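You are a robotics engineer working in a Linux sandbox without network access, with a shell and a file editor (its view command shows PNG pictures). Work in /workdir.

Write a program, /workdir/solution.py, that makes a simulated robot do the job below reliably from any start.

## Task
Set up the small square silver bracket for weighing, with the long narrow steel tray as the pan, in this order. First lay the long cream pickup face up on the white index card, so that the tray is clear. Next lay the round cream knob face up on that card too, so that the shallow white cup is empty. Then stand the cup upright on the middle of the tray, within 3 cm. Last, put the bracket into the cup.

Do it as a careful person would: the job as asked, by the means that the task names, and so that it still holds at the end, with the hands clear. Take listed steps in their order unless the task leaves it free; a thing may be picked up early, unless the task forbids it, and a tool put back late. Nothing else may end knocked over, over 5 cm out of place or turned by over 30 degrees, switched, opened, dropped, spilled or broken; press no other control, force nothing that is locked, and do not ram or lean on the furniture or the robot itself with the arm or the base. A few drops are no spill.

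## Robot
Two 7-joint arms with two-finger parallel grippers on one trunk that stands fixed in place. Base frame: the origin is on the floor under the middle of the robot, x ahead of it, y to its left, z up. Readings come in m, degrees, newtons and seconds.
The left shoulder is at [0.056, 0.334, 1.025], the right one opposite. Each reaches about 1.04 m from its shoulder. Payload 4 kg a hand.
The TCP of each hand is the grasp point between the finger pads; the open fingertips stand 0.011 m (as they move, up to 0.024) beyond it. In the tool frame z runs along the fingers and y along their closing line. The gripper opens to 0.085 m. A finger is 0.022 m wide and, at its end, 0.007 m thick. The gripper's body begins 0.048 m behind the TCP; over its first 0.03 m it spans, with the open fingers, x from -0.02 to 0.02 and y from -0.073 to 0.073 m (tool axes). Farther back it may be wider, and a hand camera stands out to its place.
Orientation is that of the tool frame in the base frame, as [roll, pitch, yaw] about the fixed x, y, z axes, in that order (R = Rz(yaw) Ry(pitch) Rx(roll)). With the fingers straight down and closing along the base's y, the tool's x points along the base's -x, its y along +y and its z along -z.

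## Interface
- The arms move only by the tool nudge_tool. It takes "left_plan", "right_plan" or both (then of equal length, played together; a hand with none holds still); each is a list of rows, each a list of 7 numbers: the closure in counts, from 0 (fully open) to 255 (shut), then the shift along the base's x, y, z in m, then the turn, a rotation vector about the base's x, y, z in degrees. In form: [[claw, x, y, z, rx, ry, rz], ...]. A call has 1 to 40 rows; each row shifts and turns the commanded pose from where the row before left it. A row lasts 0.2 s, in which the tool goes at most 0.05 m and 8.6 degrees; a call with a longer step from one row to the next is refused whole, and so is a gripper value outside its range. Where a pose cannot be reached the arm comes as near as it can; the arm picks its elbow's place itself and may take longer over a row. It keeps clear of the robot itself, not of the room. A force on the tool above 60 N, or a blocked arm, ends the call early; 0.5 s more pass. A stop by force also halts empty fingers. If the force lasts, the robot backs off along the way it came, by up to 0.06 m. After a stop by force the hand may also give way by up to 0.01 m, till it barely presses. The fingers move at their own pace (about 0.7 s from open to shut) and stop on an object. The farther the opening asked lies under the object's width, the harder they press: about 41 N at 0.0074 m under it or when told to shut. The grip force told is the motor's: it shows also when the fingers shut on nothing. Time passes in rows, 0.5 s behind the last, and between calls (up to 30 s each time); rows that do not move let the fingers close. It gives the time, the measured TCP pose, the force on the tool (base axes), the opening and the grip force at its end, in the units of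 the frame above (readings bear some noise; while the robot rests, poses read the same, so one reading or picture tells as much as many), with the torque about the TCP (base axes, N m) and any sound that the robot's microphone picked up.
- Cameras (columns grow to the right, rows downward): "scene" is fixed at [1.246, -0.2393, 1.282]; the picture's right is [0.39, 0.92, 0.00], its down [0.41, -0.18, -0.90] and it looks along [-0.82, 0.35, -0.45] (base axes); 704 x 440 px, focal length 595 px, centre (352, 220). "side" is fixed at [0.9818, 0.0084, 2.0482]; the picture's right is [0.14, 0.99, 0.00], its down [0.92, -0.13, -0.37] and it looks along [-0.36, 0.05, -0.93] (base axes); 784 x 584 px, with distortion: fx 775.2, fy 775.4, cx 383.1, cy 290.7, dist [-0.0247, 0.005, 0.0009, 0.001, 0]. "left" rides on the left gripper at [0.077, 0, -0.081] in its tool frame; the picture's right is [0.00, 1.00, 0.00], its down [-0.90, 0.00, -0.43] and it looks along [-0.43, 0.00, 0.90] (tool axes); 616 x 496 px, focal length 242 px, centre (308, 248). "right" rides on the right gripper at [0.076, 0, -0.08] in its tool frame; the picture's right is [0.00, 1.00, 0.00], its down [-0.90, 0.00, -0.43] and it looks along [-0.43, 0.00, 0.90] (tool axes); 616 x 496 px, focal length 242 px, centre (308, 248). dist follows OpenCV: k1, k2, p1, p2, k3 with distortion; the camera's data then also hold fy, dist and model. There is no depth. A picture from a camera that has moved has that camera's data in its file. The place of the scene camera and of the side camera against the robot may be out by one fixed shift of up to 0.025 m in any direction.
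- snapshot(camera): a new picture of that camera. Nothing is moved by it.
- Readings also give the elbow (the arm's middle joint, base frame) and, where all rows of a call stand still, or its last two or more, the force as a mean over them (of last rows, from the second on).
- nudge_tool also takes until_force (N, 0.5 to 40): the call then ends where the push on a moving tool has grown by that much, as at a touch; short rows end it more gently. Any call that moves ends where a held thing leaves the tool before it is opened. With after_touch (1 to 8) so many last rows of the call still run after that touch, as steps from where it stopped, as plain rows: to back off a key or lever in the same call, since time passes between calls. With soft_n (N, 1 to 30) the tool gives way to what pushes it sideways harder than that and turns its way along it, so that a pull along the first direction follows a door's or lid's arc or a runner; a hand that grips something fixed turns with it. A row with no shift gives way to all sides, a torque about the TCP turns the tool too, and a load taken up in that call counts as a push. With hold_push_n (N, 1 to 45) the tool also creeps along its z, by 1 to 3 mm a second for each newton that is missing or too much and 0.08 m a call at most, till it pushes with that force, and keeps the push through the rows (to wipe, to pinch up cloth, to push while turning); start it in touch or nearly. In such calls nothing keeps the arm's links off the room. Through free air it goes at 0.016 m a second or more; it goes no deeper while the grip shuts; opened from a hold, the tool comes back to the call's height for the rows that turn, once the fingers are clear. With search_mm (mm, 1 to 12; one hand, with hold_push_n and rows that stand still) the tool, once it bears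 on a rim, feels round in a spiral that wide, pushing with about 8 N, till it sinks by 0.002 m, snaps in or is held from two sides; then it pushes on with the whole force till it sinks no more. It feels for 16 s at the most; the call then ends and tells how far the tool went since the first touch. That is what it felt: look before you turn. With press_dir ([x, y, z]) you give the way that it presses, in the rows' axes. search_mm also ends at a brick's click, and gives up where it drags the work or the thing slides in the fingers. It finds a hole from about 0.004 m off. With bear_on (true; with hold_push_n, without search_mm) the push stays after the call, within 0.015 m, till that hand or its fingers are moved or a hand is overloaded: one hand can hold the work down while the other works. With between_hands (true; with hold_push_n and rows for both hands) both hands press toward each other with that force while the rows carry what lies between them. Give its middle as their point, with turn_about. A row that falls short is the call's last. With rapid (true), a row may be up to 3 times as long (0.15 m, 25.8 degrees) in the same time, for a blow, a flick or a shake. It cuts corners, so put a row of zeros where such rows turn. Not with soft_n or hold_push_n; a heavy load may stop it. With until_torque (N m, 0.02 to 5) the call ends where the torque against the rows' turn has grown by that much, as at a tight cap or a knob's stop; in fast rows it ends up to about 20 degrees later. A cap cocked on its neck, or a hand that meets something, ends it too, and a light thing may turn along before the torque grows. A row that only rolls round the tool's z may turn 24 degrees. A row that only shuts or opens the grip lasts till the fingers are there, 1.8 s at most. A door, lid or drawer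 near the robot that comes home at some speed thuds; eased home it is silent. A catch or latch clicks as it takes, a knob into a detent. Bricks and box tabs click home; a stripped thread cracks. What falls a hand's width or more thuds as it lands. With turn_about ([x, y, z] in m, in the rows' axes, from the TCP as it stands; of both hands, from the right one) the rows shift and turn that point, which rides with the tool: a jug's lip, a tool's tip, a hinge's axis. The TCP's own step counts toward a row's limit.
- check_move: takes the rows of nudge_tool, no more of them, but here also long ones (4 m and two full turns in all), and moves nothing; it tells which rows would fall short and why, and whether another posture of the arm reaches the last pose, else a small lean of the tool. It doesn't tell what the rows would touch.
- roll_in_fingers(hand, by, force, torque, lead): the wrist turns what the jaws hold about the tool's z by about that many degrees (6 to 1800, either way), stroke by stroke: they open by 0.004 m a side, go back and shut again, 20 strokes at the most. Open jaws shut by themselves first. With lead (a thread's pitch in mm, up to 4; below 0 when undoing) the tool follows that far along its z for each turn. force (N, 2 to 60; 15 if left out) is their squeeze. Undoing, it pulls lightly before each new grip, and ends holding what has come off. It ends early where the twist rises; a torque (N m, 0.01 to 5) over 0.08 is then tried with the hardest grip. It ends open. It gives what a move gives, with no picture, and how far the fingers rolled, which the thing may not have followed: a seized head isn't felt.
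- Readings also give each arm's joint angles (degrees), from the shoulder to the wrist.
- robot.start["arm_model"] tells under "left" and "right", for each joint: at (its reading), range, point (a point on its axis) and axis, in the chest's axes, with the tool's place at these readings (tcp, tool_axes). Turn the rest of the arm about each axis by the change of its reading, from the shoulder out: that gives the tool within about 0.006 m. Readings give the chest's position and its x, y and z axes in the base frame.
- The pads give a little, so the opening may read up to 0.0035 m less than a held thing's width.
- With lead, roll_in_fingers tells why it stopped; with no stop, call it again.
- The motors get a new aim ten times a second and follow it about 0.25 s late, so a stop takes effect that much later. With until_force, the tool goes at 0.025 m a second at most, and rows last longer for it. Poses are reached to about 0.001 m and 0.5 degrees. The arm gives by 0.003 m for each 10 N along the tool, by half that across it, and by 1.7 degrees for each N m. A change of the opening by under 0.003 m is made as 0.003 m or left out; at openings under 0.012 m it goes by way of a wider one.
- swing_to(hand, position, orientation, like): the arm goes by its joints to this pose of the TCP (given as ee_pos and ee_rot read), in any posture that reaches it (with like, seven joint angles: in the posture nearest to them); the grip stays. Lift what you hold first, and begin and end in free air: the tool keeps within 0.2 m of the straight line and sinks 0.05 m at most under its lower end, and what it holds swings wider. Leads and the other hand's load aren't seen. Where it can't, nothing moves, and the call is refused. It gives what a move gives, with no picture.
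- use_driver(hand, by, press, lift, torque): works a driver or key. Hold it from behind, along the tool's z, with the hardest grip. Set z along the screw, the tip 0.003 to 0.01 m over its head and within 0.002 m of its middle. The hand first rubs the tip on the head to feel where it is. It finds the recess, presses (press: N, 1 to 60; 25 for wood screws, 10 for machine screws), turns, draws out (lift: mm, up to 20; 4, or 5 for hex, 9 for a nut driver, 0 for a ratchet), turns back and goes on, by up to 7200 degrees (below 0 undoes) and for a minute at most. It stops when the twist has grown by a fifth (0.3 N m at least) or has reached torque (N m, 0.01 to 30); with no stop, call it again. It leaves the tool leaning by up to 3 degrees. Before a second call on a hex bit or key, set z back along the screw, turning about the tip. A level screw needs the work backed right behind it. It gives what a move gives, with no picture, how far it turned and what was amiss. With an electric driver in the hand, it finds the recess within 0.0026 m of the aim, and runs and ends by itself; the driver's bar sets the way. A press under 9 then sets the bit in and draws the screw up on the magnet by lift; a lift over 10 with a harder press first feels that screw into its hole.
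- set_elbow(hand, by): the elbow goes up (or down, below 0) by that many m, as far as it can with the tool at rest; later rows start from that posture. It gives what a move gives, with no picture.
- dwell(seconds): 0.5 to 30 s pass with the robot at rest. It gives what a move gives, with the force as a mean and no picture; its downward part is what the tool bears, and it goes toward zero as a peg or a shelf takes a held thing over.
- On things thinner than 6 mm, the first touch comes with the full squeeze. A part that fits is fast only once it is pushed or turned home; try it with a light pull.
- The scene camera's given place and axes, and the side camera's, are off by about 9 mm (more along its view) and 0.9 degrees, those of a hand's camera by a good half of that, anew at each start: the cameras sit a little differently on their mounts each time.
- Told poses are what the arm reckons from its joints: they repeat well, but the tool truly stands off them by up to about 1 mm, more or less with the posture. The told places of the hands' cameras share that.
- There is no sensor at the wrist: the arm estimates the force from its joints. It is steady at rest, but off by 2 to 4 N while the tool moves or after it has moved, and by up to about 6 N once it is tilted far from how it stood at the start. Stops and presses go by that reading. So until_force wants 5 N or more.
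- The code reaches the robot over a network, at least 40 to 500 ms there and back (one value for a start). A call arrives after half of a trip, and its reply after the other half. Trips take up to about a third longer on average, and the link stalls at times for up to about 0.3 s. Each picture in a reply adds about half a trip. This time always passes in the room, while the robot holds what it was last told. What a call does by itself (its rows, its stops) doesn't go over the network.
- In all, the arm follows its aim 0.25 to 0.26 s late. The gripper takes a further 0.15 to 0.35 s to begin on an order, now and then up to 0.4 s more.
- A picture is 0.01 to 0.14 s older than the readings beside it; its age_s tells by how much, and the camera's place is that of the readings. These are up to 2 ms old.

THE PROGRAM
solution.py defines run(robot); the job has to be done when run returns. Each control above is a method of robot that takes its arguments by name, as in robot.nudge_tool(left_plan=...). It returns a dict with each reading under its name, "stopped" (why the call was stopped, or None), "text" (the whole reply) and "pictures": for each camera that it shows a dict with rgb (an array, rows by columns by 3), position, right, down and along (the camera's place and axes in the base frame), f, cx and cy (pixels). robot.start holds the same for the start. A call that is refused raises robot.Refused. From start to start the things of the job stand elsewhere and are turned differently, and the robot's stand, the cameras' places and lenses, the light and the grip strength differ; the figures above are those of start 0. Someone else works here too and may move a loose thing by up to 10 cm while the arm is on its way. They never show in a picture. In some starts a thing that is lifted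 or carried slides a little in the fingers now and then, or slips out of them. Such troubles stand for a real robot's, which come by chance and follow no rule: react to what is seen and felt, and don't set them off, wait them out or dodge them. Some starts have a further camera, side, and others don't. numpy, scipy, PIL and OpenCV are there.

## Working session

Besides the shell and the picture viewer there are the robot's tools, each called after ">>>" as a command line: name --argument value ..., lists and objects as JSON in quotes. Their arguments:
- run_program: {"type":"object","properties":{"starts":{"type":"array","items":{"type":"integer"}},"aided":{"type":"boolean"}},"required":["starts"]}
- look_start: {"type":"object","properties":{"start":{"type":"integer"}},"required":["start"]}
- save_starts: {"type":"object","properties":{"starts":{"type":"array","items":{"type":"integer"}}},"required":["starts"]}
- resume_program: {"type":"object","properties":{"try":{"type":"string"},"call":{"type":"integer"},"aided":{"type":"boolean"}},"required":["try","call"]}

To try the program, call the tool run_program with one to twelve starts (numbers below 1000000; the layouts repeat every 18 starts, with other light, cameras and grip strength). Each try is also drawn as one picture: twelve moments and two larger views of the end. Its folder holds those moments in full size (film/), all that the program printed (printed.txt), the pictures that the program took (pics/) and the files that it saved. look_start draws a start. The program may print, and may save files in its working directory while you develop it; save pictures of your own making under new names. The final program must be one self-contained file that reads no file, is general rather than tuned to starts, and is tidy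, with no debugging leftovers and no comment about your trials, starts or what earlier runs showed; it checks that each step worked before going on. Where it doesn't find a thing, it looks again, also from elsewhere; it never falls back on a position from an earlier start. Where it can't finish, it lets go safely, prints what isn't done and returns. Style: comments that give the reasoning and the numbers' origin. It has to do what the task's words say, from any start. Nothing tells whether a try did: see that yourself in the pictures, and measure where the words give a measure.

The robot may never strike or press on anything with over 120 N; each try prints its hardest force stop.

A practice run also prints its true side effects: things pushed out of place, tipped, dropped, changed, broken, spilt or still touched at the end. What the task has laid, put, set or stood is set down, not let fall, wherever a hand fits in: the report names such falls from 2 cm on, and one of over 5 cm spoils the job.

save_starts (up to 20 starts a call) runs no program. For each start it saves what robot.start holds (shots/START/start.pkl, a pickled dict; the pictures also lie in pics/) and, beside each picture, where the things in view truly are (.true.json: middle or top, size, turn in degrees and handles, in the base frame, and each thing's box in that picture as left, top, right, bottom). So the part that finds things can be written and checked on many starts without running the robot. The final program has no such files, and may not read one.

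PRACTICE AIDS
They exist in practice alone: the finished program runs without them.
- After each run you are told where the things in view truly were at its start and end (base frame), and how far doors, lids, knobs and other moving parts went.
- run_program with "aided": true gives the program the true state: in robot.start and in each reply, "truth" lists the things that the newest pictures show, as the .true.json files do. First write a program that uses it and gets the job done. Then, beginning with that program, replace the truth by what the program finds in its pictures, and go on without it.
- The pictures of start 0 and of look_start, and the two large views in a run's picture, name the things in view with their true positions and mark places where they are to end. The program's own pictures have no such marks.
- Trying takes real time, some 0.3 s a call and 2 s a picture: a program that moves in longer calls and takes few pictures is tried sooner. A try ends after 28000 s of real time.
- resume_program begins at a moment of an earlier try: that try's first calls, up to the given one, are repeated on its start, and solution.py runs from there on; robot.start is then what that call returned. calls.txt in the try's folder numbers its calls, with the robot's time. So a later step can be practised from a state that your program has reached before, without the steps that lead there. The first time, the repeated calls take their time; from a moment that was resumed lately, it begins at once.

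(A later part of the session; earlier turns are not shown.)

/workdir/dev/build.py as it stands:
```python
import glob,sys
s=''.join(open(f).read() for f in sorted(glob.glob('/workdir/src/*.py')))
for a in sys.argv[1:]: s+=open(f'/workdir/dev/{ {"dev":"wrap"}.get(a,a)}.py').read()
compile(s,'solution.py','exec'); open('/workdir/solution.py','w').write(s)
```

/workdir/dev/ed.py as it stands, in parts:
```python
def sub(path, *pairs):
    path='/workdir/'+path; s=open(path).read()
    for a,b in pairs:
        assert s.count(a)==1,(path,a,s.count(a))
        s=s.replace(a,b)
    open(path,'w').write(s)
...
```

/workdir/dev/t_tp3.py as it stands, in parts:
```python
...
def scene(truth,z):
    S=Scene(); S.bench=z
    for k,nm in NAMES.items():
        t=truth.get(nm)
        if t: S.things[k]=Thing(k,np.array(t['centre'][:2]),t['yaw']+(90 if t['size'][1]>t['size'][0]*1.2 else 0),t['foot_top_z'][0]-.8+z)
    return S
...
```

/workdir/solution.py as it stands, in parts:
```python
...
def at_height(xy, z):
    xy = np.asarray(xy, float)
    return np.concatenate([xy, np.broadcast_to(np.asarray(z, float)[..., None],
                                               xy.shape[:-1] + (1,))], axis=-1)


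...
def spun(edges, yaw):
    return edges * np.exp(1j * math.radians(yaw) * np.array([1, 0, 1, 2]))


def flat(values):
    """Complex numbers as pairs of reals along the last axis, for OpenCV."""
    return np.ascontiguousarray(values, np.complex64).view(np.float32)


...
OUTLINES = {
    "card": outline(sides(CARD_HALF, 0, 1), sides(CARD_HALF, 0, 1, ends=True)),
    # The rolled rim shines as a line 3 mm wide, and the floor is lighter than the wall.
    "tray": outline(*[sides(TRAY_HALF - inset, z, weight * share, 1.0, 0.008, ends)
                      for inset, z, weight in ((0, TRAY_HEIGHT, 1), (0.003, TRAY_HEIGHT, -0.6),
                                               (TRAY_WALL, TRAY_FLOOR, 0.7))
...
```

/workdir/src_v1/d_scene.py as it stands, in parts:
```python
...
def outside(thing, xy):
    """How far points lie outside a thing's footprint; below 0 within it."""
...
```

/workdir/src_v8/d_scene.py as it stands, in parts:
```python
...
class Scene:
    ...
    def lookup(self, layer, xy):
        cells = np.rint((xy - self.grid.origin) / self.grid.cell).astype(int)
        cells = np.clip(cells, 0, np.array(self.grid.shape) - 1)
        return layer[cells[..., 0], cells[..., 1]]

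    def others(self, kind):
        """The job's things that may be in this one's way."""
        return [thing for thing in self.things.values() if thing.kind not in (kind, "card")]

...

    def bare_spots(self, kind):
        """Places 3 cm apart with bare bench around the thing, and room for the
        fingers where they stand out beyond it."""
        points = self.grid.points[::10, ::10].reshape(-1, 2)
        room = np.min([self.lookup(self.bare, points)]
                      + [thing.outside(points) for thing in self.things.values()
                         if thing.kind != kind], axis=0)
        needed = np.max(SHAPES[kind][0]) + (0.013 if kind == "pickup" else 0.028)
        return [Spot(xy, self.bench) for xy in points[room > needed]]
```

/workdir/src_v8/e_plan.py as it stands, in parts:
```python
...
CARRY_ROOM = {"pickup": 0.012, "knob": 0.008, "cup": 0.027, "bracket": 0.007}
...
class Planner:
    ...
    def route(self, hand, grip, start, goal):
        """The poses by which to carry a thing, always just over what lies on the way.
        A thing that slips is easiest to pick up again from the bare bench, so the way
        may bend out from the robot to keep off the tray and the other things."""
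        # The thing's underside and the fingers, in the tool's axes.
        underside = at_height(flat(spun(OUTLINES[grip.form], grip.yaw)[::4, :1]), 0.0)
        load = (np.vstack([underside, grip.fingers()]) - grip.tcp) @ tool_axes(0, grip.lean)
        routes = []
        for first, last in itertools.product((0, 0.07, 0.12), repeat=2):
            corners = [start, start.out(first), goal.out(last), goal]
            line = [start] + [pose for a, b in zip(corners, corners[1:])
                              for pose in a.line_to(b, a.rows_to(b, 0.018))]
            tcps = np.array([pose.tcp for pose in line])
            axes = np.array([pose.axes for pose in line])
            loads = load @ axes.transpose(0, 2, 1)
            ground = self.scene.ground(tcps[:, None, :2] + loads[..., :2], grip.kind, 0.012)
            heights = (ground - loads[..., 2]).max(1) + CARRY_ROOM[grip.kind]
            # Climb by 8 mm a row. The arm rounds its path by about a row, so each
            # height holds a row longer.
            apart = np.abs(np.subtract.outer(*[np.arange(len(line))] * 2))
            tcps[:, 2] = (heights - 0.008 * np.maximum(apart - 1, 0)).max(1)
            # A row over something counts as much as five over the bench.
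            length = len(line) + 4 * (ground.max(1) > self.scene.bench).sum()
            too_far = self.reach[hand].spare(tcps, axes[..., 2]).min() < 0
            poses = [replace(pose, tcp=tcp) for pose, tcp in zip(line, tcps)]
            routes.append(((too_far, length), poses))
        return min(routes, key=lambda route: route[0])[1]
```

>>> run_program --starts '[91810,123457,204873,310010,402341,515150,606061,700003,812348,888893,930017,999990]' --aided false

```text
start 91810: the program ran to its end; ended at 298 s after 110 calls; force stops 0; side effects: none; picture: runs/054_start91810/film.png
truly, at the start (base frame, m): cream spare pickup middle [0.658, 0.064, 0.811], turned 61.0 degrees; white index card middle [0.655, -0.19, 0.8], turned -90.0 degrees; control knob middle [0.675, 0.33, 0.81], turned -90.0 degrees; white parts cup middle [0.675, 0.33, 0.815], turned -90.0 degrees; steel iron tray top [0.655, 0.08, 0.804], turned -90.0 degrees; jack bracket middle [0.779, 0.132, 0.802], turned 34.0 degrees; steel iron tray middle [0.655, 0.08, 0.806], turned -90.0 degrees; nine volt battery middle [0.755, -0.172, 0.808], turned -90.0 degrees
truly, at the end (base frame, m): cream spare pickup middle [0.67, -0.182, 0.808], turned 89.0 degrees; white index card middle [0.655, -0.19, 0.8], turned -90.0 degrees; control knob middle [0.635, -0.154, 0.806], turned -100.0 degrees; white parts cup middle [0.655, 0.076, 0.827], turned -92.0 degrees; steel iron tray top [0.655, 0.08, 0.804], turned -90.0 degrees; jack bracket middle [0.656, 0.078, 0.818], turned 67.0 degrees
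truly, parts that move: third tuning peg turns from 0 (shut) to 360 (open) degrees: 0 at the start, 0 to 0 on the way, 0 at the end; second tuning peg turns from 0 (shut) to 360 (open) degrees: 0 at the start, 0 to 0 on the way, 0 at the end; third string post turns from 0 (shut) to 360 (open) degrees: 0 at the start, 0 to 0 on the way, 0 at the end; second string post turns from 0 (shut) to 360 (open) degrees: 0 at the start, 0 to 0 on the way, 0 at the end; first tuning peg turns from 0 (shut) to 360 (open) degrees: 0 at the start, 0 to 0 on the way, 0 at the end; ink pad lid turns from 0 (shut) to 115 (open) degrees: -0 at the start, -0 to -0 on the way, -0 at the end
All four steps are done.

start 123457: the program ran to its end; ended at 283 s after 110 calls; force stops 0; side effects: none; picture: runs/054_start123457/film.png
truly, at the start (base frame, m): cream spare pickup middle [0.596, 0.119, 0.811], turned -81.0 degrees; white index card middle [0.605, -0.14, 0.8], turned -90.0 degrees; control knob middle [0.625, 0.38, 0.81], turned -90.0 degrees; white parts cup middle [0.625, 0.38, 0.815], turned -90.0 degrees; steel iron tray top [0.605, 0.13, 0.804], turned -90.0 degrees; jack bracket middle [0.768, 0.14, 0.802], turned 25.0 degrees; steel iron tray middle [0.605, 0.13, 0.806], turned -90.0 degrees; third tuning peg middle [0.899, 0.417, 0.833], turned to 0.0 degrees (shut 0.0, open 360.0); second tuning peg middle [0.899, 0.451, 0.833], turned to 0.0 degrees (shut 0.0, open 360.0); nine volt battery middle [0.705, -0.122, 0.808], turned -90.0 degrees; first tuning peg middle [0.899, 0.485, 0.833], turned to 0.0 degrees (shut 0.0, open 360.0)
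truly, at the end (base frame, m): cream spare pickup middle [0.617, -0.131, 0.808], turned -90.0 degrees; white index card middle [0.605, -0.14, 0.8], turned -90.0 degrees; control knob middle [0.587, -0.128, 0.806], turned -69.0 degrees; white parts cup middle [0.603, 0.126, 0.827], turned -93.0 degrees; steel iron tray top [0.605, 0.13, 0.804], turned -90.0 degrees; jack bracket middle [0.601, 0.126, 0.818], turned 69.0 degrees; steel iron tray middle [0.605, 0.13, 0.806], turned -90.0 degrees; ink pad lid middle [0.835, -0.465, 0.814], turned to -0.0 degrees (shut 0.0, open 115.0)
truly, parts that move: third tuning peg turns from 0 (shut) to 360 (open) degrees: 0 at the start, 0 to 0 on the way, 0 at the end; second tuning peg turns from 0 (shut) to 360 (open) degrees: 0 at the start, 0 to 0 on the way, 0 at the end; first tuning peg turns from 0 (shut) to 360 (open) degrees: 0 at the start, 0 to 0 on the way, 0 at the end; ink pad lid turns from 0 (shut) to 115 (open) degrees: -0 at the start, -0 to -0 on the way, -0 at the end; third string post turns from 0 (shut) to 360 (open) degrees: 0 at the start, 0 to 0 on the way, 0 at the end; control plate tone knob turns from 0 (shut) to 300 (open) degrees: 0 at the start, 0 to 0 on the way, 0 at the end
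All four steps are done.

start 204873: the program ran to its end; ended at 263 s after 110 calls; force stops 0; side effects: none; picture: runs/054_start204873/film.png
truly, at the start (base frame, m): cream spare pickup middle [0.668, 0.128, 0.811], turned -90.0 degrees; white index card middle [0.655, -0.19, 0.8], turned -90.0 degrees; control knob middle [0.675, 0.33, 0.81], turned -90.0 degrees; white parts cup middle [0.675, 0.33, 0.815], turned -90.0 degrees; steel iron tray top [0.655, 0.08, 0.804], turned -90.0 degrees; jack bracket middle [0.745, 0.102, 0.802], turned 60.0 degrees; steel iron tray middle [0.655, 0.08, 0.806], turned -90.0 degrees; nine volt battery middle [0.755, -0.172, 0.808], turned -90.0 degrees
truly, at the end (base frame, m): cream spare pickup middle [0.67, -0.198, 0.808], turned -90.0 degrees; white index card middle [0.655, -0.19, 0.8], turned -90.0 degrees; control knob middle [0.637, -0.154, 0.806], turned -130.0 degrees; white parts cup middle [0.657, 0.085, 0.827], turned -87.0 degrees; steel iron tray top [0.655, 0.08, 0.804], turned -90.0 degrees; jack bracket middle [0.657, 0.085, 0.818], turned 67.0 degrees
truly, parts that move: third tuning peg turns from 0 (shut) to 360 (open) degrees: 0 at the start, 0 to 0 on the way, 0 at the end; third string post turns from 0 (shut) to 360 (open) degrees: 0 at the start, 0 to 0 on the way, 0 at the end; second tuning peg turns from 0 (shut) to 360 (open) degrees: 0 at the start, 0 to 0 on the way, 0 at the end; second string post turns from 0 (shut) to 360 (open) degrees: 0 at the start, 0 to 0 on the way, 0 at the end; first tuning peg turns from 0 (shut) to 360 (open) degrees: 0 at the start, 0 to 0 on the way, 0 at the end; first string post turns from 0 (shut) to 360 (open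) degrees: 0 at the start, 0 to 0 on the way, 0 at the end; fifth string post turns from 0 (shut) to 360 (open) degrees: -0 at the start, -0 to -0 on the way, -0 at the end; ink pad lid turns from 0 (shut) to 115 (open) degrees: -0 at the start, -0 to -0 on the way, -0 at the end
All four steps are done.

start 310010: the program ran to its end; ended at 1937 s after 810 calls; force stops 0; side effects: none; picture: runs/054_start310010/film.png
truly, at the start (base frame, m): cream spare pickup middle [0.705, 0.0, 0.811], turned -90.0 degrees; white index card middle [0.705, -0.19, 0.8], turned -90.0 degrees; control knob middle [0.725, 0.33, 0.81], turned -90.0 degrees; white parts cup middle [0.725, 0.33, 0.815], turned -90.0 degrees; steel iron tray top [0.705, 0.08, 0.804], turned -90.0 degrees; jack bracket middle [0.739, -0.28, 0.802], turned -61.0 degrees; steel iron tray middle [0.705, 0.08, 0.806], turned -90.0 degrees
truly, at the end (base frame, m): cream spare pickup middle [0.718, -0.179, 0.808], turned -90.0 degrees; white index card middle [0.705, -0.191, 0.8], turned -91.0 degrees; control knob middle [0.688, -0.154, 0.806], turned -96.0 degrees; white parts cup middle [0.705, 0.079, 0.827], turned -88.0 degrees; steel iron tray top [0.705, 0.08, 0.804], turned -90.0 degrees; jack bracket middle [0.717, 0.07, 0.818], turned -166.0 degrees
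truly, parts that move: third tuning peg turns from 0 (shut) to 360 (open) degrees: 0 at the start, 0 to 0 on the way, 0 at the end; second tuning peg turns from 0 (shut) to 360 (open) degrees: 0 at the start, 0 to 0 on the way, 0 at the end; first tuning peg turns from 0 (shut) to 360 (open) degrees: 0 at the start, 0 to 0 on the way, 0 at the end; ink pad lid turns from 0 (shut) to 115 (open) degrees: -0 at the start, -0 to -0 on the way, -0 at the end; fourth string post turns from 0 (shut) to 360 (open) degrees: -0 at the start, -0 to -0 on the way, -0 at the end; fourth tuning peg turns from 0 (shut) to 360 (open) degrees: -0 at the start, -0 to -0 on the way, -0 at the end; fifth tuning peg turns from 0 (shut) to 360 (open) degrees: -0 at the start, -0 to -0 on the way, -0 at the end; sixth tuning peg turns from 0 (shut) to 360 (open) degrees: -0 at the start, -0 to -0 on the way, -0 at the end
Looking again: stopped in row 10 (right hand): the held thing left the tool; the commanded pose is now the measured one
Looking again: the bracket is not seen where it was
Looking again: the fingers met something on their way down to the bracket
Looking again: the fingers met something on their way down to the bracket
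Looking again: the fingers met something on their way down to the bracket
Looking again: the fingers met something on their way down to the bracket
Looking again: the pickup is not squarely between the fingers
Looking again: the pickup is not squarely between the fingers
Looking again: the pickup is not squarely between the fingers
Looking again: the pickup is not squarely between the fingers
Looking again: the pickup is not squarely between the fingers
Looking again: the pickup is not squarely between the fingers
Looking again: the pickup is not squarely between the fingers
Looking again: the fingers met something on their way down to the pickup
Looking again: the pickup is not squarely between the fingers
Looking again: the fingers met something on their way down to the pickup
Looking again: the card is not seen where it was
Looking again: the fingers felt no bench around the bracket
Not done: put the bracket into the cup

start 402341: the program ran to its end; ended at 265 s after 112 calls; force stops 0; side effects: none; picture: runs/054_start402341/film.png
truly, at the start (base frame, m): cream spare pickup middle [0.697, 0.094, 0.811], turned -73.0 degrees; white index card middle [0.705, -0.14, 0.8], turned -90.0 degrees; control knob middle [0.725, 0.38, 0.81], turned -90.0 degrees; white parts cup middle [0.725, 0.38, 0.815], turned -90.0 degrees; steel iron tray top [0.705, 0.13, 0.804], turned -90.0 degrees; jack bracket middle [0.739, -0.244, 0.802], turned -35.0 degrees; steel iron tray middle [0.705, 0.13, 0.806], turned -90.0 degrees
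truly, at the end (base frame, m): cream spare pickup middle [0.719, -0.148, 0.808], turned -86.0 degrees; white index card middle [0.705, -0.14, 0.8], turned -90.0 degrees; control knob middle [0.686, -0.104, 0.806], turned -147.0 degrees; white parts cup middle [0.704, 0.133, 0.827], turned -95.0 degrees; steel iron tray top [0.705, 0.13, 0.804], turned -90.0 degrees; jack bracket middle [0.704, 0.132, 0.818], turned -54.0 degrees
truly, parts that move: ink pad lid turns from 0 (shut) to 115 (open) degrees: -0 at the start, -0 to -0 on the way, -0 at the end
All four steps are done.

start 515150: the program ran to its end; ended at 289 s after 110 calls; force stops 0; side effects: none; picture: runs/054_start515150/film.png
truly, at the start (base frame, m): cream spare pickup middle [0.755, 0.0, 0.811], turned -90.0 degrees; white index card middle [0.755, -0.19, 0.8], turned -90.0 degrees; control knob middle [0.775, 0.33, 0.81], turned -90.0 degrees; white parts cup middle [0.775, 0.33, 0.815], turned -90.0 degrees; steel iron tray top [0.755, 0.08, 0.804], turned -90.0 degrees; jack bracket middle [0.858, 0.135, 0.802], turned -42.0 degrees; steel iron tray middle [0.755, 0.08, 0.806], turned -90.0 degrees
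truly, at the end (base frame, m): cream spare pickup middle [0.769, -0.197, 0.808], turned -91.0 degrees; white index card middle [0.755, -0.19, 0.8], turned -90.0 degrees; control knob middle [0.736, -0.155, 0.806], turned -143.0 degrees; white parts cup middle [0.756, 0.084, 0.827], turned -87.0 degrees; steel iron tray top [0.755, 0.08, 0.804], turned -90.0 degrees; jack bracket middle [0.756, 0.085, 0.818], turned -19.0 degrees
truly, parts that move: first tuning peg turns from 0 (shut) to 360 (open) degrees: 0 at the start, 0 to 0 on the way, 0 at the end; second tuning peg turns from 0 (shut) to 360 (open) degrees: 0 at the start, 0 to 0 on the way, 0 at the end; ink pad lid turns from 0 (shut) to 115 (open) degrees: -0 at the start, -0 to -0 on the way, -0 at the end
All four steps are done.

start 606061: the program ran to its end; ended at 325 s after 135 calls; force stops 0; side effects: none; picture: runs/054_start606061/film.png
truly, at the start (base frame, m): cream spare pickup middle [0.656, 0.128, 0.811], turned 91.0 degrees; white index card middle [0.655, -0.24, 0.8], turned -90.0 degrees; control knob middle [0.675, 0.28, 0.81], turned -90.0 degrees; white parts cup middle [0.675, 0.28, 0.815], turned -90.0 degrees; steel iron tray top [0.655, 0.03, 0.804], turned -90.0 degrees; jack bracket middle [0.764, 0.069, 0.802], turned -128.0 degrees; steel iron tray middle [0.655, 0.03, 0.806], turned -90.0 degrees; nine volt battery middle [0.755, -0.222, 0.808], turned -90.0 degrees
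truly, at the end (base frame, m): cream spare pickup middle [0.669, -0.249, 0.808], turned 93.0 degrees; white index card middle [0.655, -0.24, 0.8], turned -90.0 degrees; control knob middle [0.639, -0.205, 0.806], turned -144.0 degrees; white parts cup middle [0.654, 0.034, 0.827], turned -85.0 degrees; steel iron tray top [0.655, 0.03, 0.804], turned -90.0 degrees; jack bracket middle [0.654, 0.035, 0.818], turned -117.0 degrees; nine volt battery middle [0.755, -0.222, 0.808], turned -90.0 degrees
truly, parts that move: third tuning peg turns from 0 (shut) to 360 (open) degrees: 0 at the start, 0 to 0 on the way, 0 at the end; second tuning peg turns from 0 (shut) to 360 (open) degrees: 0 at the start, 0 to 0 on the way, 0 at the end; first tuning peg turns from 0 (shut) to 360 (open) degrees: 0 at the start, 0 to 0 on the way, 0 at the end; first string post turns from 0 (shut) to 360 (open) degrees: 0 at the start, 0 to 0 on the way, 0 at the end; third string post turns from 0 (shut) to 360 (open) degrees: 0 at the start, 0 to 0 on the way, 0 at the end; second string post turns from 0 (shut) to 360 (open) degrees: 0 at the start, 0 to 0 on the way, 0 at the end; ink pad lid turns from 0 (shut) to 115 (open) degrees: -0 at the start, -0 to -0 on the way, -0 at the end
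Looking again: the pickup has been moved
All four steps are done.

start 700003: the program ran to its end; ended at 268 s after 110 calls; force stops 0; side effects: none; picture: runs/054_start700003/film.png
truly, at the start (base frame, m): cream spare pickup middle [0.656, 0.128, 0.811], turned 91.0 degrees; white index card middle [0.655, -0.24, 0.8], turned -90.0 degrees; control knob middle [0.675, 0.28, 0.81], turned -90.0 degrees; white parts cup middle [0.675, 0.28, 0.815], turned -90.0 degrees; steel iron tray top [0.655, 0.03, 0.804], turned -90.0 degrees; jack bracket middle [0.764, 0.069, 0.802], turned -128.0 degrees; steel iron tray middle [0.655, 0.03, 0.806], turned -90.0 degrees; nine volt battery middle [0.755, -0.222, 0.808], turned -90.0 degrees
truly, at the end (base frame, m): cream spare pickup middle [0.668, -0.233, 0.808], turned 90.0 degrees; white index card middle [0.655, -0.24, 0.8], turned -90.0 degrees; control knob middle [0.636, -0.206, 0.806], turned -112.0 degrees; white parts cup middle [0.654, 0.032, 0.827], turned -85.0 degrees; steel iron tray top [0.655, 0.03, 0.804], turned -90.0 degrees; jack bracket middle [0.653, 0.032, 0.818], turned -117.0 degrees; nine volt battery middle [0.755, -0.222, 0.808], turned -90.0 degrees
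truly, parts that move: third tuning peg turns from 0 (shut) to 360 (open) degrees: 0 at the start, 0 to 0 on the way, 0 at the end; second tuning peg turns from 0 (shut) to 360 (open) degrees: 0 at the start, 0 to 0 on the way, 0 at the end; first tuning peg turns from 0 (shut) to 360 (open) degrees: 0 at the start, 0 to 0 on the way, 0 at the end; third string post turns from 0 (shut) to 360 (open) degrees: 0 at the start, 0 to 0 on the way, 0 at the end; second string post turns from 0 (shut) to 360 (open) degrees: 0 at the start, 0 to 0 on the way, 0 at the end; ink pad lid turns from 0 (shut) to 115 (open) degrees: -0 at the start, -0 to -0 on the way, -0 at the end
All four steps are done.

start 812348: the program ran to its end; ended at 241 s after 105 calls; force stops 0; side effects: none; picture: runs/054_start812348/film.png
truly, at the start (base frame, m): cream spare pickup middle [0.755, 0.0, 0.811], turned -90.0 degrees; white index card middle [0.755, -0.19, 0.8], turned -90.0 degrees; control knob middle [0.775, 0.33, 0.81], turned -90.0 degrees; white parts cup middle [0.775, 0.33, 0.815], turned -90.0 degrees; steel iron tray top [0.755, 0.08, 0.804], turned -90.0 degrees; jack bracket middle [0.858, 0.135, 0.802], turned -42.0 degrees
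truly, at the end (base frame, m): cream spare pickup middle [0.769, -0.198, 0.808], turned -90.0 degrees; white index card middle [0.755, -0.19, 0.8], turned -90.0 degrees; control knob middle [0.739, -0.157, 0.806], turned -126.0 degrees; white parts cup middle [0.755, 0.081, 0.827], turned -84.0 degrees; steel iron tray top [0.755, 0.08, 0.804], turned -90.0 degrees; jack bracket middle [0.753, 0.081, 0.818], turned -20.0 degrees
truly, parts that move: third tuning peg turns from 0 (shut) to 360 (open) degrees: 0 at the start, 0 to 0 on the way, 0 at the end; first tuning peg turns from 0 (shut) to 360 (open) degrees: 0 at the start, 0 to 0 on the way, 0 at the end; second tuning peg turns from 0 (shut) to 360 (open) degrees: 0 at the start, 0 to 0 on the way, 0 at the end; first string post turns from 0 (shut) to 360 (open) degrees: 0 at the start, 0 to 0 on the way, 0 at the end; second string post turns from 0 (shut) to 360 (open) degrees: 0 at the start, 0 to 0 on the way, 0 at the end; third string post turns from 0 (shut) to 360 (open) degrees: 0 at the start, 0 to 0 on the way, 0 at the end; ink pad lid turns from 0 (shut) to 115 (open) degrees: -0 at the start, -0 to -0 on the way, -0 at the end
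All four steps are done.

start 888893: the program ran to its end; ended at 267 s after 107 calls; force stops 0; side effects: none; picture: runs/054_start888893/film.png
truly, at the start (base frame, m): cream spare pickup middle [0.713, 0.229, 0.811], turned 84.0 degrees; white index card middle [0.705, -0.14, 0.8], turned -90.0 degrees; control knob middle [0.725, 0.38, 0.81], turned -90.0 degrees; white parts cup middle [0.725, 0.38, 0.815], turned -90.0 degrees; steel iron tray top [0.705, 0.13, 0.804], turned -90.0 degrees; jack bracket middle [0.643, -0.07, 0.802], turned -40.0 degrees; steel iron tray middle [0.705, 0.13, 0.806], turned -90.0 degrees
truly, at the end (base frame, m): cream spare pickup middle [0.692, -0.133, 0.808], turned 90.0 degrees; white index card middle [0.705, -0.141, 0.8], turned -90.0 degrees; control knob middle [0.723, -0.105, 0.806], turned -97.0 degrees; white parts cup middle [0.707, 0.132, 0.827], turned -93.0 degrees; steel iron tray top [0.705, 0.13, 0.804], turned -90.0 degrees; jack bracket middle [0.705, 0.13, 0.818], turned -54.0 degrees
truly, parts that move: ink pad lid turns from 0 (shut) to 115 (open) degrees: -0 at the start, -0 to -0 on the way, -0 at the end; third tuning peg turns from 0 (shut) to 360 (open) degrees: 0 at the start, 0 to 0 on the way, 0 at the end; third string post turns from 0 (shut) to 360 (open) degrees: 0 at the start, 0 to 0 on the way, 0 at the end; second tuning peg turns from 0 (shut) to 360 (open) degrees: 0 at the start, 0 to 0 on the way, 0 at the end; first tuning peg turns from 0 (shut) to 360 (open) degrees: 0 at the start, 0 to 0 on the way, 0 at the end; second string post turns from 0 (shut) to 360 (open) degrees: 0 at the start, 0 to 0 on the way, 0 at the end; sixth string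 post turns from 0 (shut) to 360 (open) degrees: -0 at the start, -0 to -0 on the way, -0 at the end; sixth tuning peg turns from 0 (shut) to 360 (open) degrees: -0 at the start, -0 to -0 on the way, -0 at the end
All four steps are done.

start 930017: the program ran to its end; ended at 289 s after 129 calls; force stops 0; side effects: none; picture: runs/054_start930017/film.png
truly, at the start (base frame, m): cream spare pickup middle [0.655, -0.05, 0.811], turned -90.0 degrees; white index card middle [0.655, -0.24, 0.8], turned -90.0 degrees; control knob middle [0.675, 0.28, 0.81], turned -90.0 degrees; white parts cup middle [0.675, 0.28, 0.815], turned -90.0 degrees; steel iron tray top [0.655, 0.03, 0.804], turned -90.0 degrees; jack bracket middle [0.815, -0.241, 0.802], turned -30.0 degrees; nine volt battery middle [0.755, -0.222, 0.808], turned -90.0 degrees; steel iron tray middle [0.655, 0.03, 0.806], turned -90.0 degrees
truly, at the end (base frame, m): cream spare pickup middle [0.668, -0.234, 0.808], turned -90.0 degrees; white index card middle [0.655, -0.24, 0.8], turned -90.0 degrees; control knob middle [0.638, -0.204, 0.806], turned -141.0 degrees; white parts cup middle [0.654, 0.031, 0.827], turned -86.0 degrees; steel iron tray top [0.655, 0.03, 0.804], turned -90.0 degrees; jack bracket middle [0.654, 0.028, 0.818], turned -58.0 degrees; nine volt battery middle [0.755, -0.222, 0.808], turned -90.0 degrees
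truly, parts that move: third tuning peg turns from 0 (shut) to 360 (open) degrees: 0 at the start, 0 to 0 on the way, 0 at the end; second tuning peg turns from 0 (shut) to 360 (open) degrees: 0 at the start, 0 to 0 on the way, 0 at the end; first tuning peg turns from 0 (shut) to 360 (open) degrees: 0 at the start, 0 to 0 on the way, 0 at the end; third string post turns from 0 (shut) to 360 (open) degrees: 0 at the start, 0 to 0 on the way, 0 at the end; second string post turns from 0 (shut) to 360 (open) degrees: 0 at the start, 0 to 0 on the way, 0 at the end; ink pad lid turns from 0 (shut) to 115 (open) degrees: -0 at the start, -0 to -0 on the way, -0 at the end; first string post turns from 0 (shut) to 360 (open) degrees: 0 at the start, 0 to 0 on the way, 0 at the end
Looking again: the pickup has been moved
All four steps are done.

start 999990: the program ran to its end; ended at 253 s after 119 calls; force stops 0; side effects: none; picture: runs/054_start999990/film.png
truly, at the start (base frame, m): cream spare pickup middle [0.662, 0.049, 0.811], turned -67.0 degrees; white index card middle [0.655, -0.19, 0.8], turned -90.0 degrees; control knob middle [0.675, 0.33, 0.81], turned -90.0 degrees; white parts cup middle [0.675, 0.33, 0.815], turned -90.0 degrees; steel iron tray top [0.655, 0.08, 0.804], turned -90.0 degrees; jack bracket middle [0.732, 0.106, 0.802], turned -177.0 degrees; steel iron tray middle [0.655, 0.08, 0.806], turned -90.0 degrees; nine volt battery middle [0.755, -0.172, 0.808], turned -90.0 degrees
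truly, at the end (base frame, m): cream spare pickup middle [0.641, -0.182, 0.808], turned -90.0 degrees; white index card middle [0.655, -0.19, 0.8], turned -90.0 degrees; control knob middle [0.676, -0.166, 0.806], turned -88.0 degrees; white parts cup middle [0.656, 0.082, 0.827], turned -89.0 degrees; steel iron tray top [0.655, 0.08, 0.804], turned -90.0 degrees; jack bracket middle [0.654, 0.08, 0.818], turned -113.0 degrees
truly, parts that move: third tuning peg turns from 0 (shut) to 360 (open) degrees: 0 at the start, 0 to 0 on the way, 0 at the end; second tuning peg turns from 0 (shut) to 360 (open) degrees: 0 at the start, 0 to 0 on the way, 0 at the end; first tuning peg turns from 0 (shut) to 360 (open) degrees: 0 at the start, 0 to 0 on the way, 0 at the end; ink pad lid turns from 0 (shut) to 115 (open) degrees: -0 at the start, -0 to -0 on the way, -0 at the end
All four steps are done.
```

```bash
cd /workdir
python3 dev/build.py; cmp solution.py runs/054_start310010/solution.py && echo same; ls runs/054_start310010/pics | grep png | wc -l; ls runs/054_start310010/pics | grep png | sed 's/.png//; s/_left/l/; s/_right/r/' | head -130 | tr '\n' ' '; cat dev/crop2.py
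```

```text
same
297
000l 000r 000_scene 000_side 008l 009r 012l 013r 015l 016r 019l 020r 022l 023r 026l 027r 044r 048r 054r 060r 064l 068l 074l 080l 082l 086l 091l 097l 100r 104r 120l 121r 123l 124r 128r 130r 132r 136l 138l 140l 142l 146r 148r 150r 152r 160l 161r 163l 164r 168r 170r 172r 174r 176r 178r 181r 184r 192l 193r 196l 197r 201r 203r 205r 207r 209r 211r 213r 217r 225l 226r 228l 229r 233r 235r 237r 239r 241r 243r 245r 249r 257l 258r 260l 261r 265r 267r 269r 271r 273r 275r 277r 281r 289l 290r 292l 293r 297r 299r 301r 303r 305r 307r 309r 312r 318r 323r 325l 326r 328l 329r 333r 335r 337r 340l 343l 345l 347l 349l 351l 354r 356r 358r 360r 364r 377l 378r 380l 381r 385l # crop2.py run x y z half ncols idx... : rectified crops from a run's own pics (uncalibrated)
import sys,glob,json,cv2,numpy as np
run=sys.argv[1]; x,y,z,half=map(float,sys.argv[2:6]); n=int(sys.argv[6]); ims=[]
for i in sys.argv[7:]:
    f=glob.glob(f'/workdir/runs/{run}/pics/{int(i):03d}_*.png')[0]; c=json.load(open(f[:-3]+'json')); im=cv2.imread(f)
    u=np.linspace(half,-half,300); X,Y=np.meshgrid(x+u,y+u,indexing='ij'); P=np.dstack([X,Y,X*0+z])-c['position']
    L=P@np.array([c['right'],c['down'],c['along']]).T; uv=(L[...,:2]/L[...,2:]*c['f']+[c['cx']-.5,c['cy']-.5]).astype(np.float32)
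    o=cv2.remap(im,uv,None,cv2.INTER_CUBIC); cv2.putText(o,f.split('/')[-1][:-4],(3,14),0,0.5,(0,0,255),1); ims.append(o)
while len(ims)%n: ims.append(ims[0]*0)
cv2.imwrite('/workdir/pics/show.png',np.vstack([np.hstack(ims[i:i+n]) for i in range(0,len(ims),n)]))
```

View /workdir/runs/054_start310010/film.png

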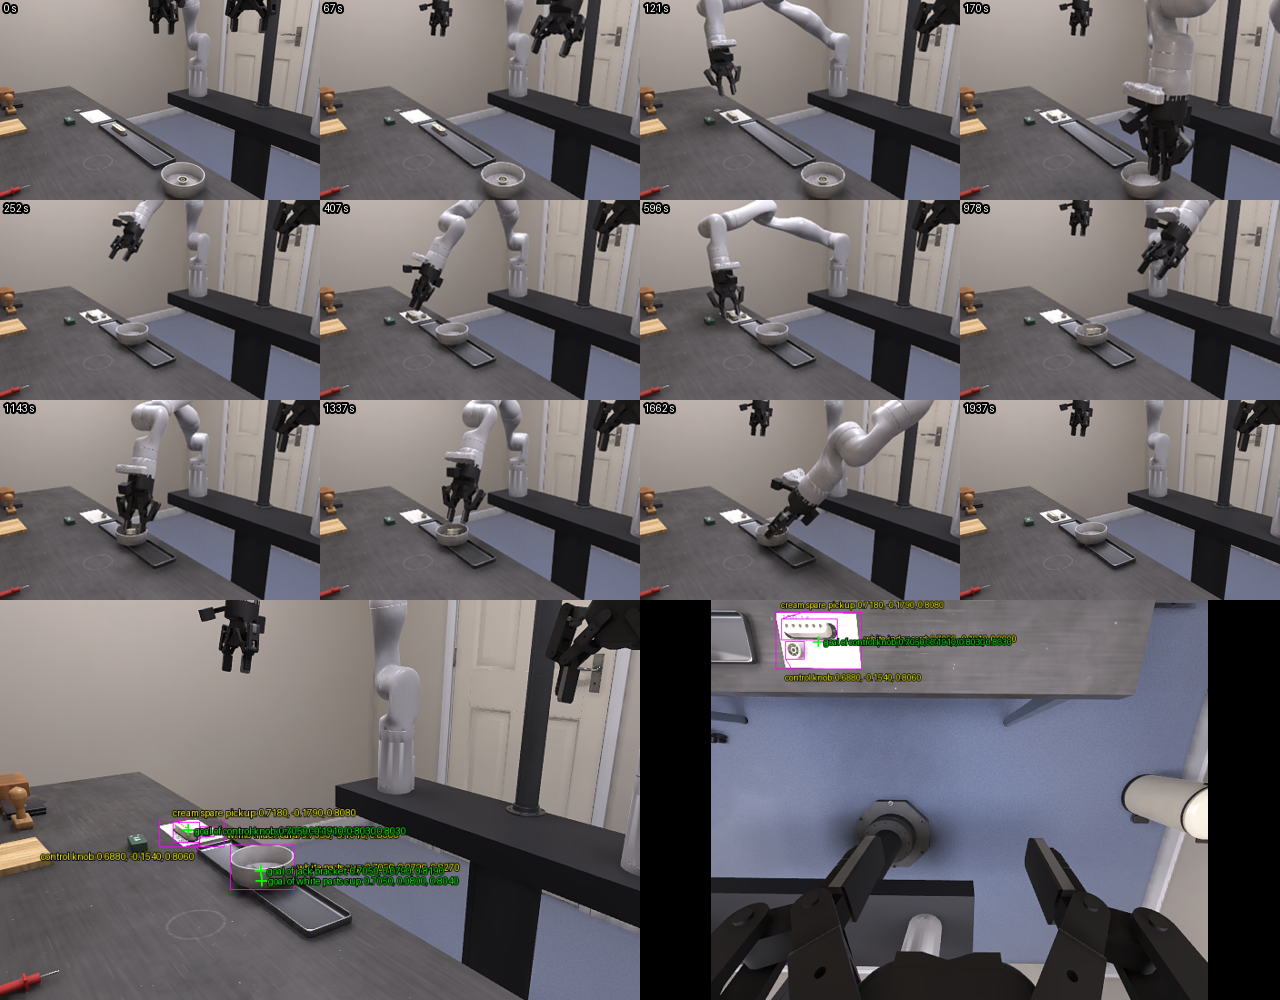

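```bash
cd /workdir && python3 dev/crop2.py 054_start310010 0.715 -0.19 0.81 0.065 5 130 146 181 184 217 249 281 312 318 333 && ls runs/054_start310010/pics | grep png | sed 's/.png//; s/_left/l/; s/_right/r/' | tail -32 | tr '\n' ' '; sed -n 86,100p runs/054_start310010/calls.txt | tr '\n' ';'
```

```text
771l 774r 776r 778r 780r 783r 787r 794r 801l 802r 804l 805r 808r 811l 813l 815l 818r 820r 822r 824r 826r 828r 831r 834r 838r 843r 846r 849r 853r 858r 860r 863r 86 217.7 s nudge_tool;87 219.8 s nudge_tool;88 222.1 s nudge_tool;89 223.6 s nudge_tool;90 227.0 s swing_to;91 229.7 s swing_to;92 230.6 s swing_to;93 231.6 s swing_to;94 233.1 s nudge_tool;95 233.3 s snapshot;96 233.7 s snapshot;97 235.2 s nudge_tool;98 235.4 s snapshot;99 235.8 s snapshot;100 252.4 s nudge_tool;
```

View /workdir/pics/show.png

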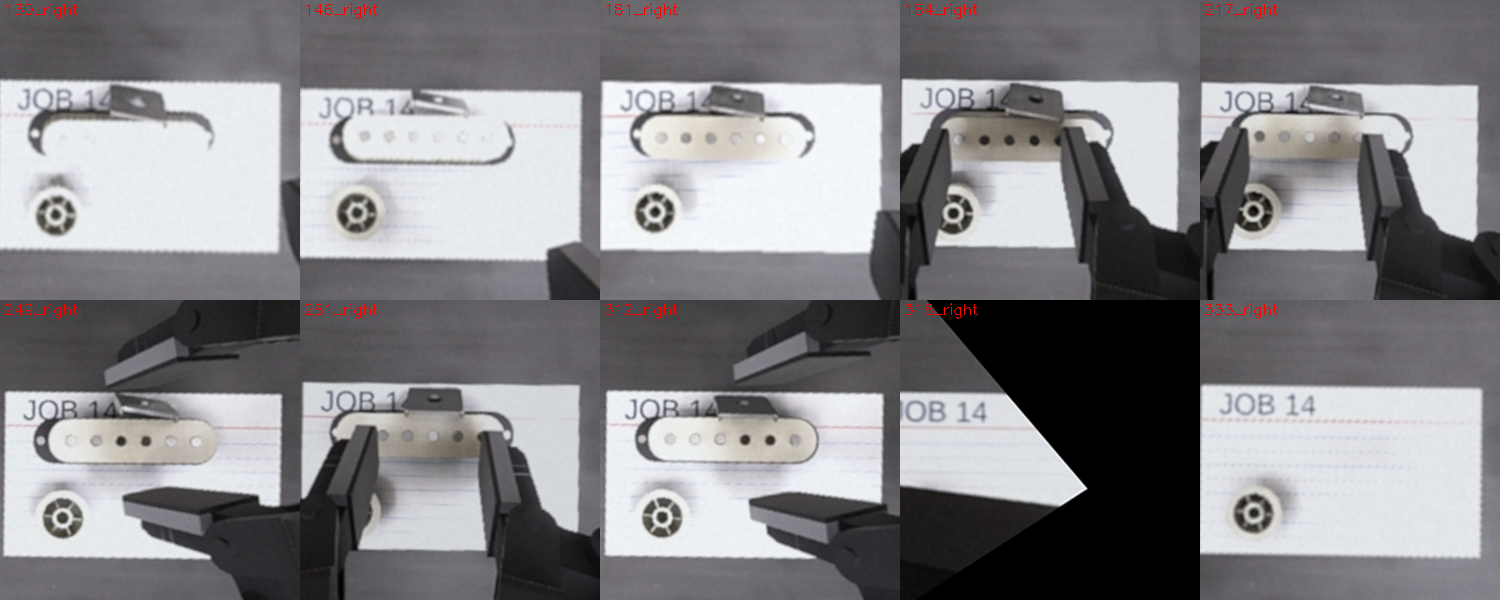

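```bash
cd /workdir && cat dev/x_seed.py | head -30; cat dev/lg.sh dev/pr.sh; cat > dev/x_few.py <<'E'

MOST_MOVES=4
E
python3 dev/build.py dev x_few
```

```text
# dev only: on a resume, give the job the last place that it would have had
def _seed(s,r):
    for k in s.scene.missing:
        T=_S['truth'][_N[k]]; s.scene.things[k]=Thing(k,np.array(T['centre'][:2])+[0.015,-0.02],0,s.scene.bench)
_hook(Job,'prepare',_seed)
#!/bin/bash
# lg.sh NNN pattern : compact log
for d in /workdir/runs/$1*; do echo "== $d"; grep -E "$2" $d/log.txt | sed 's/; the commanded.*//; s/  */ /g; s/ b0\.8[0-9]*//; s/array//' | cut -c1-150 | head -${3:-60}; done
#!/bin/bash
for d in /workdir/runs/$1*; do echo == ${d##*/}; grep -E "PRINT[^(]|PRINT\((aside|slide)|TEXT|Error" $d/log.txt | grep -v "dev drop" | sed 's/; the commanded.*//; s/  */ /g; s/ b0\.8[0-9]*//; s/array//; s/PRINT //; s/^\[ *[0-9.]* /[/; s/seen[0-9.]* //; s/Looking again/LA/; s/squarely between the fingers/held/; s/on their way down to the//; s/where it was set down//' | cut -c1-110 | head -${2:-24}; done
```

>>> resume_program --try "054_start310010" --call 89 --aided true

```text
start 310010: the program ran to its end; ended at 486 s after 143 calls; force stops 0; side effects: none; picture: runs/055_start310010/film.png
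truly, at the start (base frame, m): cream spare pickup middle [0.705, 0.0, 0.811], turned -90.0 degrees; white index card middle [0.705, -0.19, 0.8], turned -90.0 degrees; control knob middle [0.725, 0.33, 0.81], turned -90.0 degrees; white parts cup middle [0.725, 0.33, 0.815], turned -90.0 degrees; steel iron tray top [0.705, 0.08, 0.804], turned -90.0 degrees; jack bracket middle [0.739, -0.28, 0.802], turned -61.0 degrees; steel iron tray middle [0.705, 0.08, 0.806], turned -90.0 degrees
truly, at the end (base frame, m): cream spare pickup middle [0.72, -0.182, 0.808], turned -90.0 degrees; white index card middle [0.705, -0.19, 0.8], turned -90.0 degrees; control knob middle [0.687, -0.153, 0.806], turned -96.0 degrees; white parts cup middle [0.705, 0.084, 0.827], turned -82.0 degrees; steel iron tray top [0.705, 0.08, 0.804], turned -90.0 degrees; jack bracket middle [0.735, -0.187, 0.81], turned -99.0 degrees
truly, parts that move: third tuning peg turns from 0 (shut) to 360 (open) degrees: 0 at the start, 0 to 0 on the way, 0 at the end; second tuning peg turns from 0 (shut) to 360 (open) degrees: 0 at the start, 0 to 0 on the way, 0 at the end; first tuning peg turns from 0 (shut) to 360 (open) degrees: 0 at the start, 0 to 0 on the way, 0 at the end; ink pad lid turns from 0 (shut) to 115 (open) degrees: -0 at the start, -0 to -0 on the way, -0 at the end; fourth string post turns from 0 (shut) to 360 (open) degrees: -0 at the start, -0 to -0 on the way, -0 at the end; fourth tuning peg turns from 0 (shut) to 360 (open) degrees: -0 at the start, -0 to -0 on the way, -0 at the end; fifth tuning peg turns from 0 (shut) to 360 (open) degrees: -0 at the start, -0 to -0 on the way, -0 at the end; sixth tuning peg turns from 0 (shut) to 360 (open) degrees: -0 at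 the start, -0 to -0 on the way, -0 at the end
```

```bash
cd /workdir && python3 dev/build.py; grep -E "bracket|PRINT|feel|PLAN" runs/055_start310010/log.txt | sed 's/  */ /g; s/array//' | cut -c1-190 | head -40
```

```text
[250.0 c22] find#11/12 bracket None
[282.9 c26] feel True above goal 9.1 [-0.8, 0.1, 1.1]
[297.1 c31] feel True above goal 10.6 [2.7, -0.5, 0.1]
[297.1 c31] find#11/12 bracket None
[313.9 c38] find#15/4 bracket None
[328.7 c41] find#16/1 bracket None
[331.3 c43] find#17/1 bracket None
[334.2 c45] find#18/1 bracket None
[336.8 c47] find#19/1 bracket None
[339.1 c49] find#20/1 bracket None
[342.2 c51] find#21/1 bracket None
[353.5 c58] PRINT(knob)#24/3 knob [ 0.6886 -0.1516] 0 b0.8004 sc0.77 seen1.00 | err [1.6 1.4] dz0.4 yaw0 tilt0
[388.4 c85] find#42/18 bracket None
[388.4 c85] PRINT Looking again: the bracket has not been found
[403.9 c95] find#46/4 bracket None
[419.9 c98] find#47/1 bracket None
[422.4 c100] find#48/1 bracket None
[426.3 c102] find#49/1 bracket None
[428.8 c104] find#50/1 bracket None
[431.4 c106] find#51/1 bracket None
[434.5 c108] find#52/1 bracket None
[445.7 c115] PRINT(knob)#55/3 knob [ 0.6886 -0.1516] 0 b0.8004 sc0.77 seen1.00 | err [1.6 1.4] dz0.4 yaw0 tilt0
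[480.7 c142] find#73/18 bracket None
[486.0 c143] PRINT Not done: put the bracket into the cup
```

```bash
cd /workdir
python3 - <<'E'
exec(open('dev/ed.py').read())
sub('src/d_scene.py',('''    def bare_spots(self, kind):''','''    def free_around(self, xy, kind):
        """How far each point is from whatever else lies on the bench."""
        return np.min([self.lookup(self.off_clutter, xy)]
                      + [thing.outside(xy) for thing in self.others(kind)], axis=0)

    def bare_spots(self, kind):'''))
sub('src/e_plan.py',('''        underside = at_height(flat(spun(OUTLINES[grip.form], grip.yaw)[::4, :1]), 0.0)
''','''        underside = at_height(footprint(grip.form, grip.yaw), 0.0)
'''),
('''        for first, last in itertools.product((0, 0.07, 0.12), repeat=2):
''','''        for first, last in itertools.product((0, 0.025, 0.05, 0.08, 0.12), repeat=2):
'''),
('''            ground = self.scene.ground(tcps[:, None, :2] + loads[..., :2], grip.kind, 0.012)
            heights = (ground - loads[..., 2]).max(1) + CARRY_ROOM[grip.kind]
''','''            places = tcps[:, None, :2] + loads[..., :2]
            ground = self.scene.ground(places, grip.kind, 0.012)
            heights = (ground - loads[..., 2]).max(1) + CARRY_ROOM[grip.kind]
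'''),
('''            # A row over something counts as much as five over the bench.
            length = len(line) + 4 * (ground.max(1) > self.scene.bench).sum()
''','''            # A row over something counts as much as five that pass 2 cm clear of it.
            free = self.scene.free_around(places[:, :len(underside)], grip.kind).min(1)
            length = len(line) + 4 * np.clip(1 - free / 0.02, 0, 1).sum()
'''))
E
grep -n "OUTLINES\[" src/*.py; cat dev/x_slip.py; cat dev/t_plan4.py | head -20
```

```text
src/c_find.py:219:    edges = OUTLINES[form]
src/c_find.py:225:    radius = np.abs(OUTLINES[form][:, 0]).max()
src/c_find.py:253:    points = spun(OUTLINES[form], yaw)[:, :1]
src/g_job.py:186:            edge = spot.xy + flat(spun(OUTLINES[kind], spot.yaw or 0.0)[:, :1])

# dev only: let go of carried things at random, to exercise the recoveries
_rng=np.random.default_rng(int(abs(np.random.default_rng().integers(1e6)))); _drops={}
_DROPS=dict(pickup=1,knob=1,cup=1,bracket=1)
_go=Arms.go_along
def _go_along(self,paths):
    j=_S['job']
    if j and j.held and _S['tag'].startswith('carry') and _drops.get(j.held[1].kind,0)<_DROPS[j.held[1].kind]:
        h,g=j.held; path=paths[h]; _drops[g.kind]=_drops.get(g.kind,0)+1
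        z=np.array([p.tcp[2] for p in path]); w=np.maximum(z-z.min()+0.008,0); w[:2]=0
        k=int(_rng.choice(len(path),p=w/w.sum())); a=max(0,min(k,len(path))-30)
        if a: _go(self,{h:path[:a]})
        rows=self._rows(h,path[a:k+1]); self.claw[h]=claw_counts(g.opening)
        for r in rows[-3:]: r[0]=self.claw[h]
        self.readings=j.arms.robot.nudge_tool(**{h+'_plan':rows})
        p=self.pose(h); T=j.scene.things; T[g.kind]=replace(T[g.kind],xy=(p.tcp-turned(g.tcp,p.heading)[0])[:2])
        j.let_go(); self.view(h); t=_S['truth'][_N[g.kind]]
        _log('PRINT DROP',g.kind,f'row {k}/{len(path)} h{(p.tcp[2]-g.tcp[2]-0.8)*1000:.0f}','->',t['centre'],'tilt',t['tilt'])
        raise Trouble('dev drop')
    return _go(self,paths)
Arms.go_along=_go_along
MOST_MOVES=30
exec(open('/workdir/dev/t_plan2.py').read().split("if __name__")[0])
for s in (3,0,8):
  for where,off,base in (('cup',[0,0],.804),('cup',[.024,0],.804),('tray',[.06,0.1],.8),('card',[-.02,.03],.8)):
    out=[]
    for form,yaw in [('upturned knob',0)]+[('tipped knob',y) for y in (0,60,90,135,180,-90)]:
        j=job_for(s); T=j.scene.things; T['pickup']=Thing('pickup',T['card'].xy+[.014,-.008],90,.8)
        T['knob']=Thing(form,T[where].xy+off,yaw,base)
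        p=j.planner.direct(T['knob'],j.handy_spots('knob',HANDS))
        out.append('NONE' if p is None else f"{p.hand[0]} l{p.grip.lean}{p.grip.flip:+.0f} c{p.cost:.0f}")
    print(s,where,off,' | '.join(out))
```

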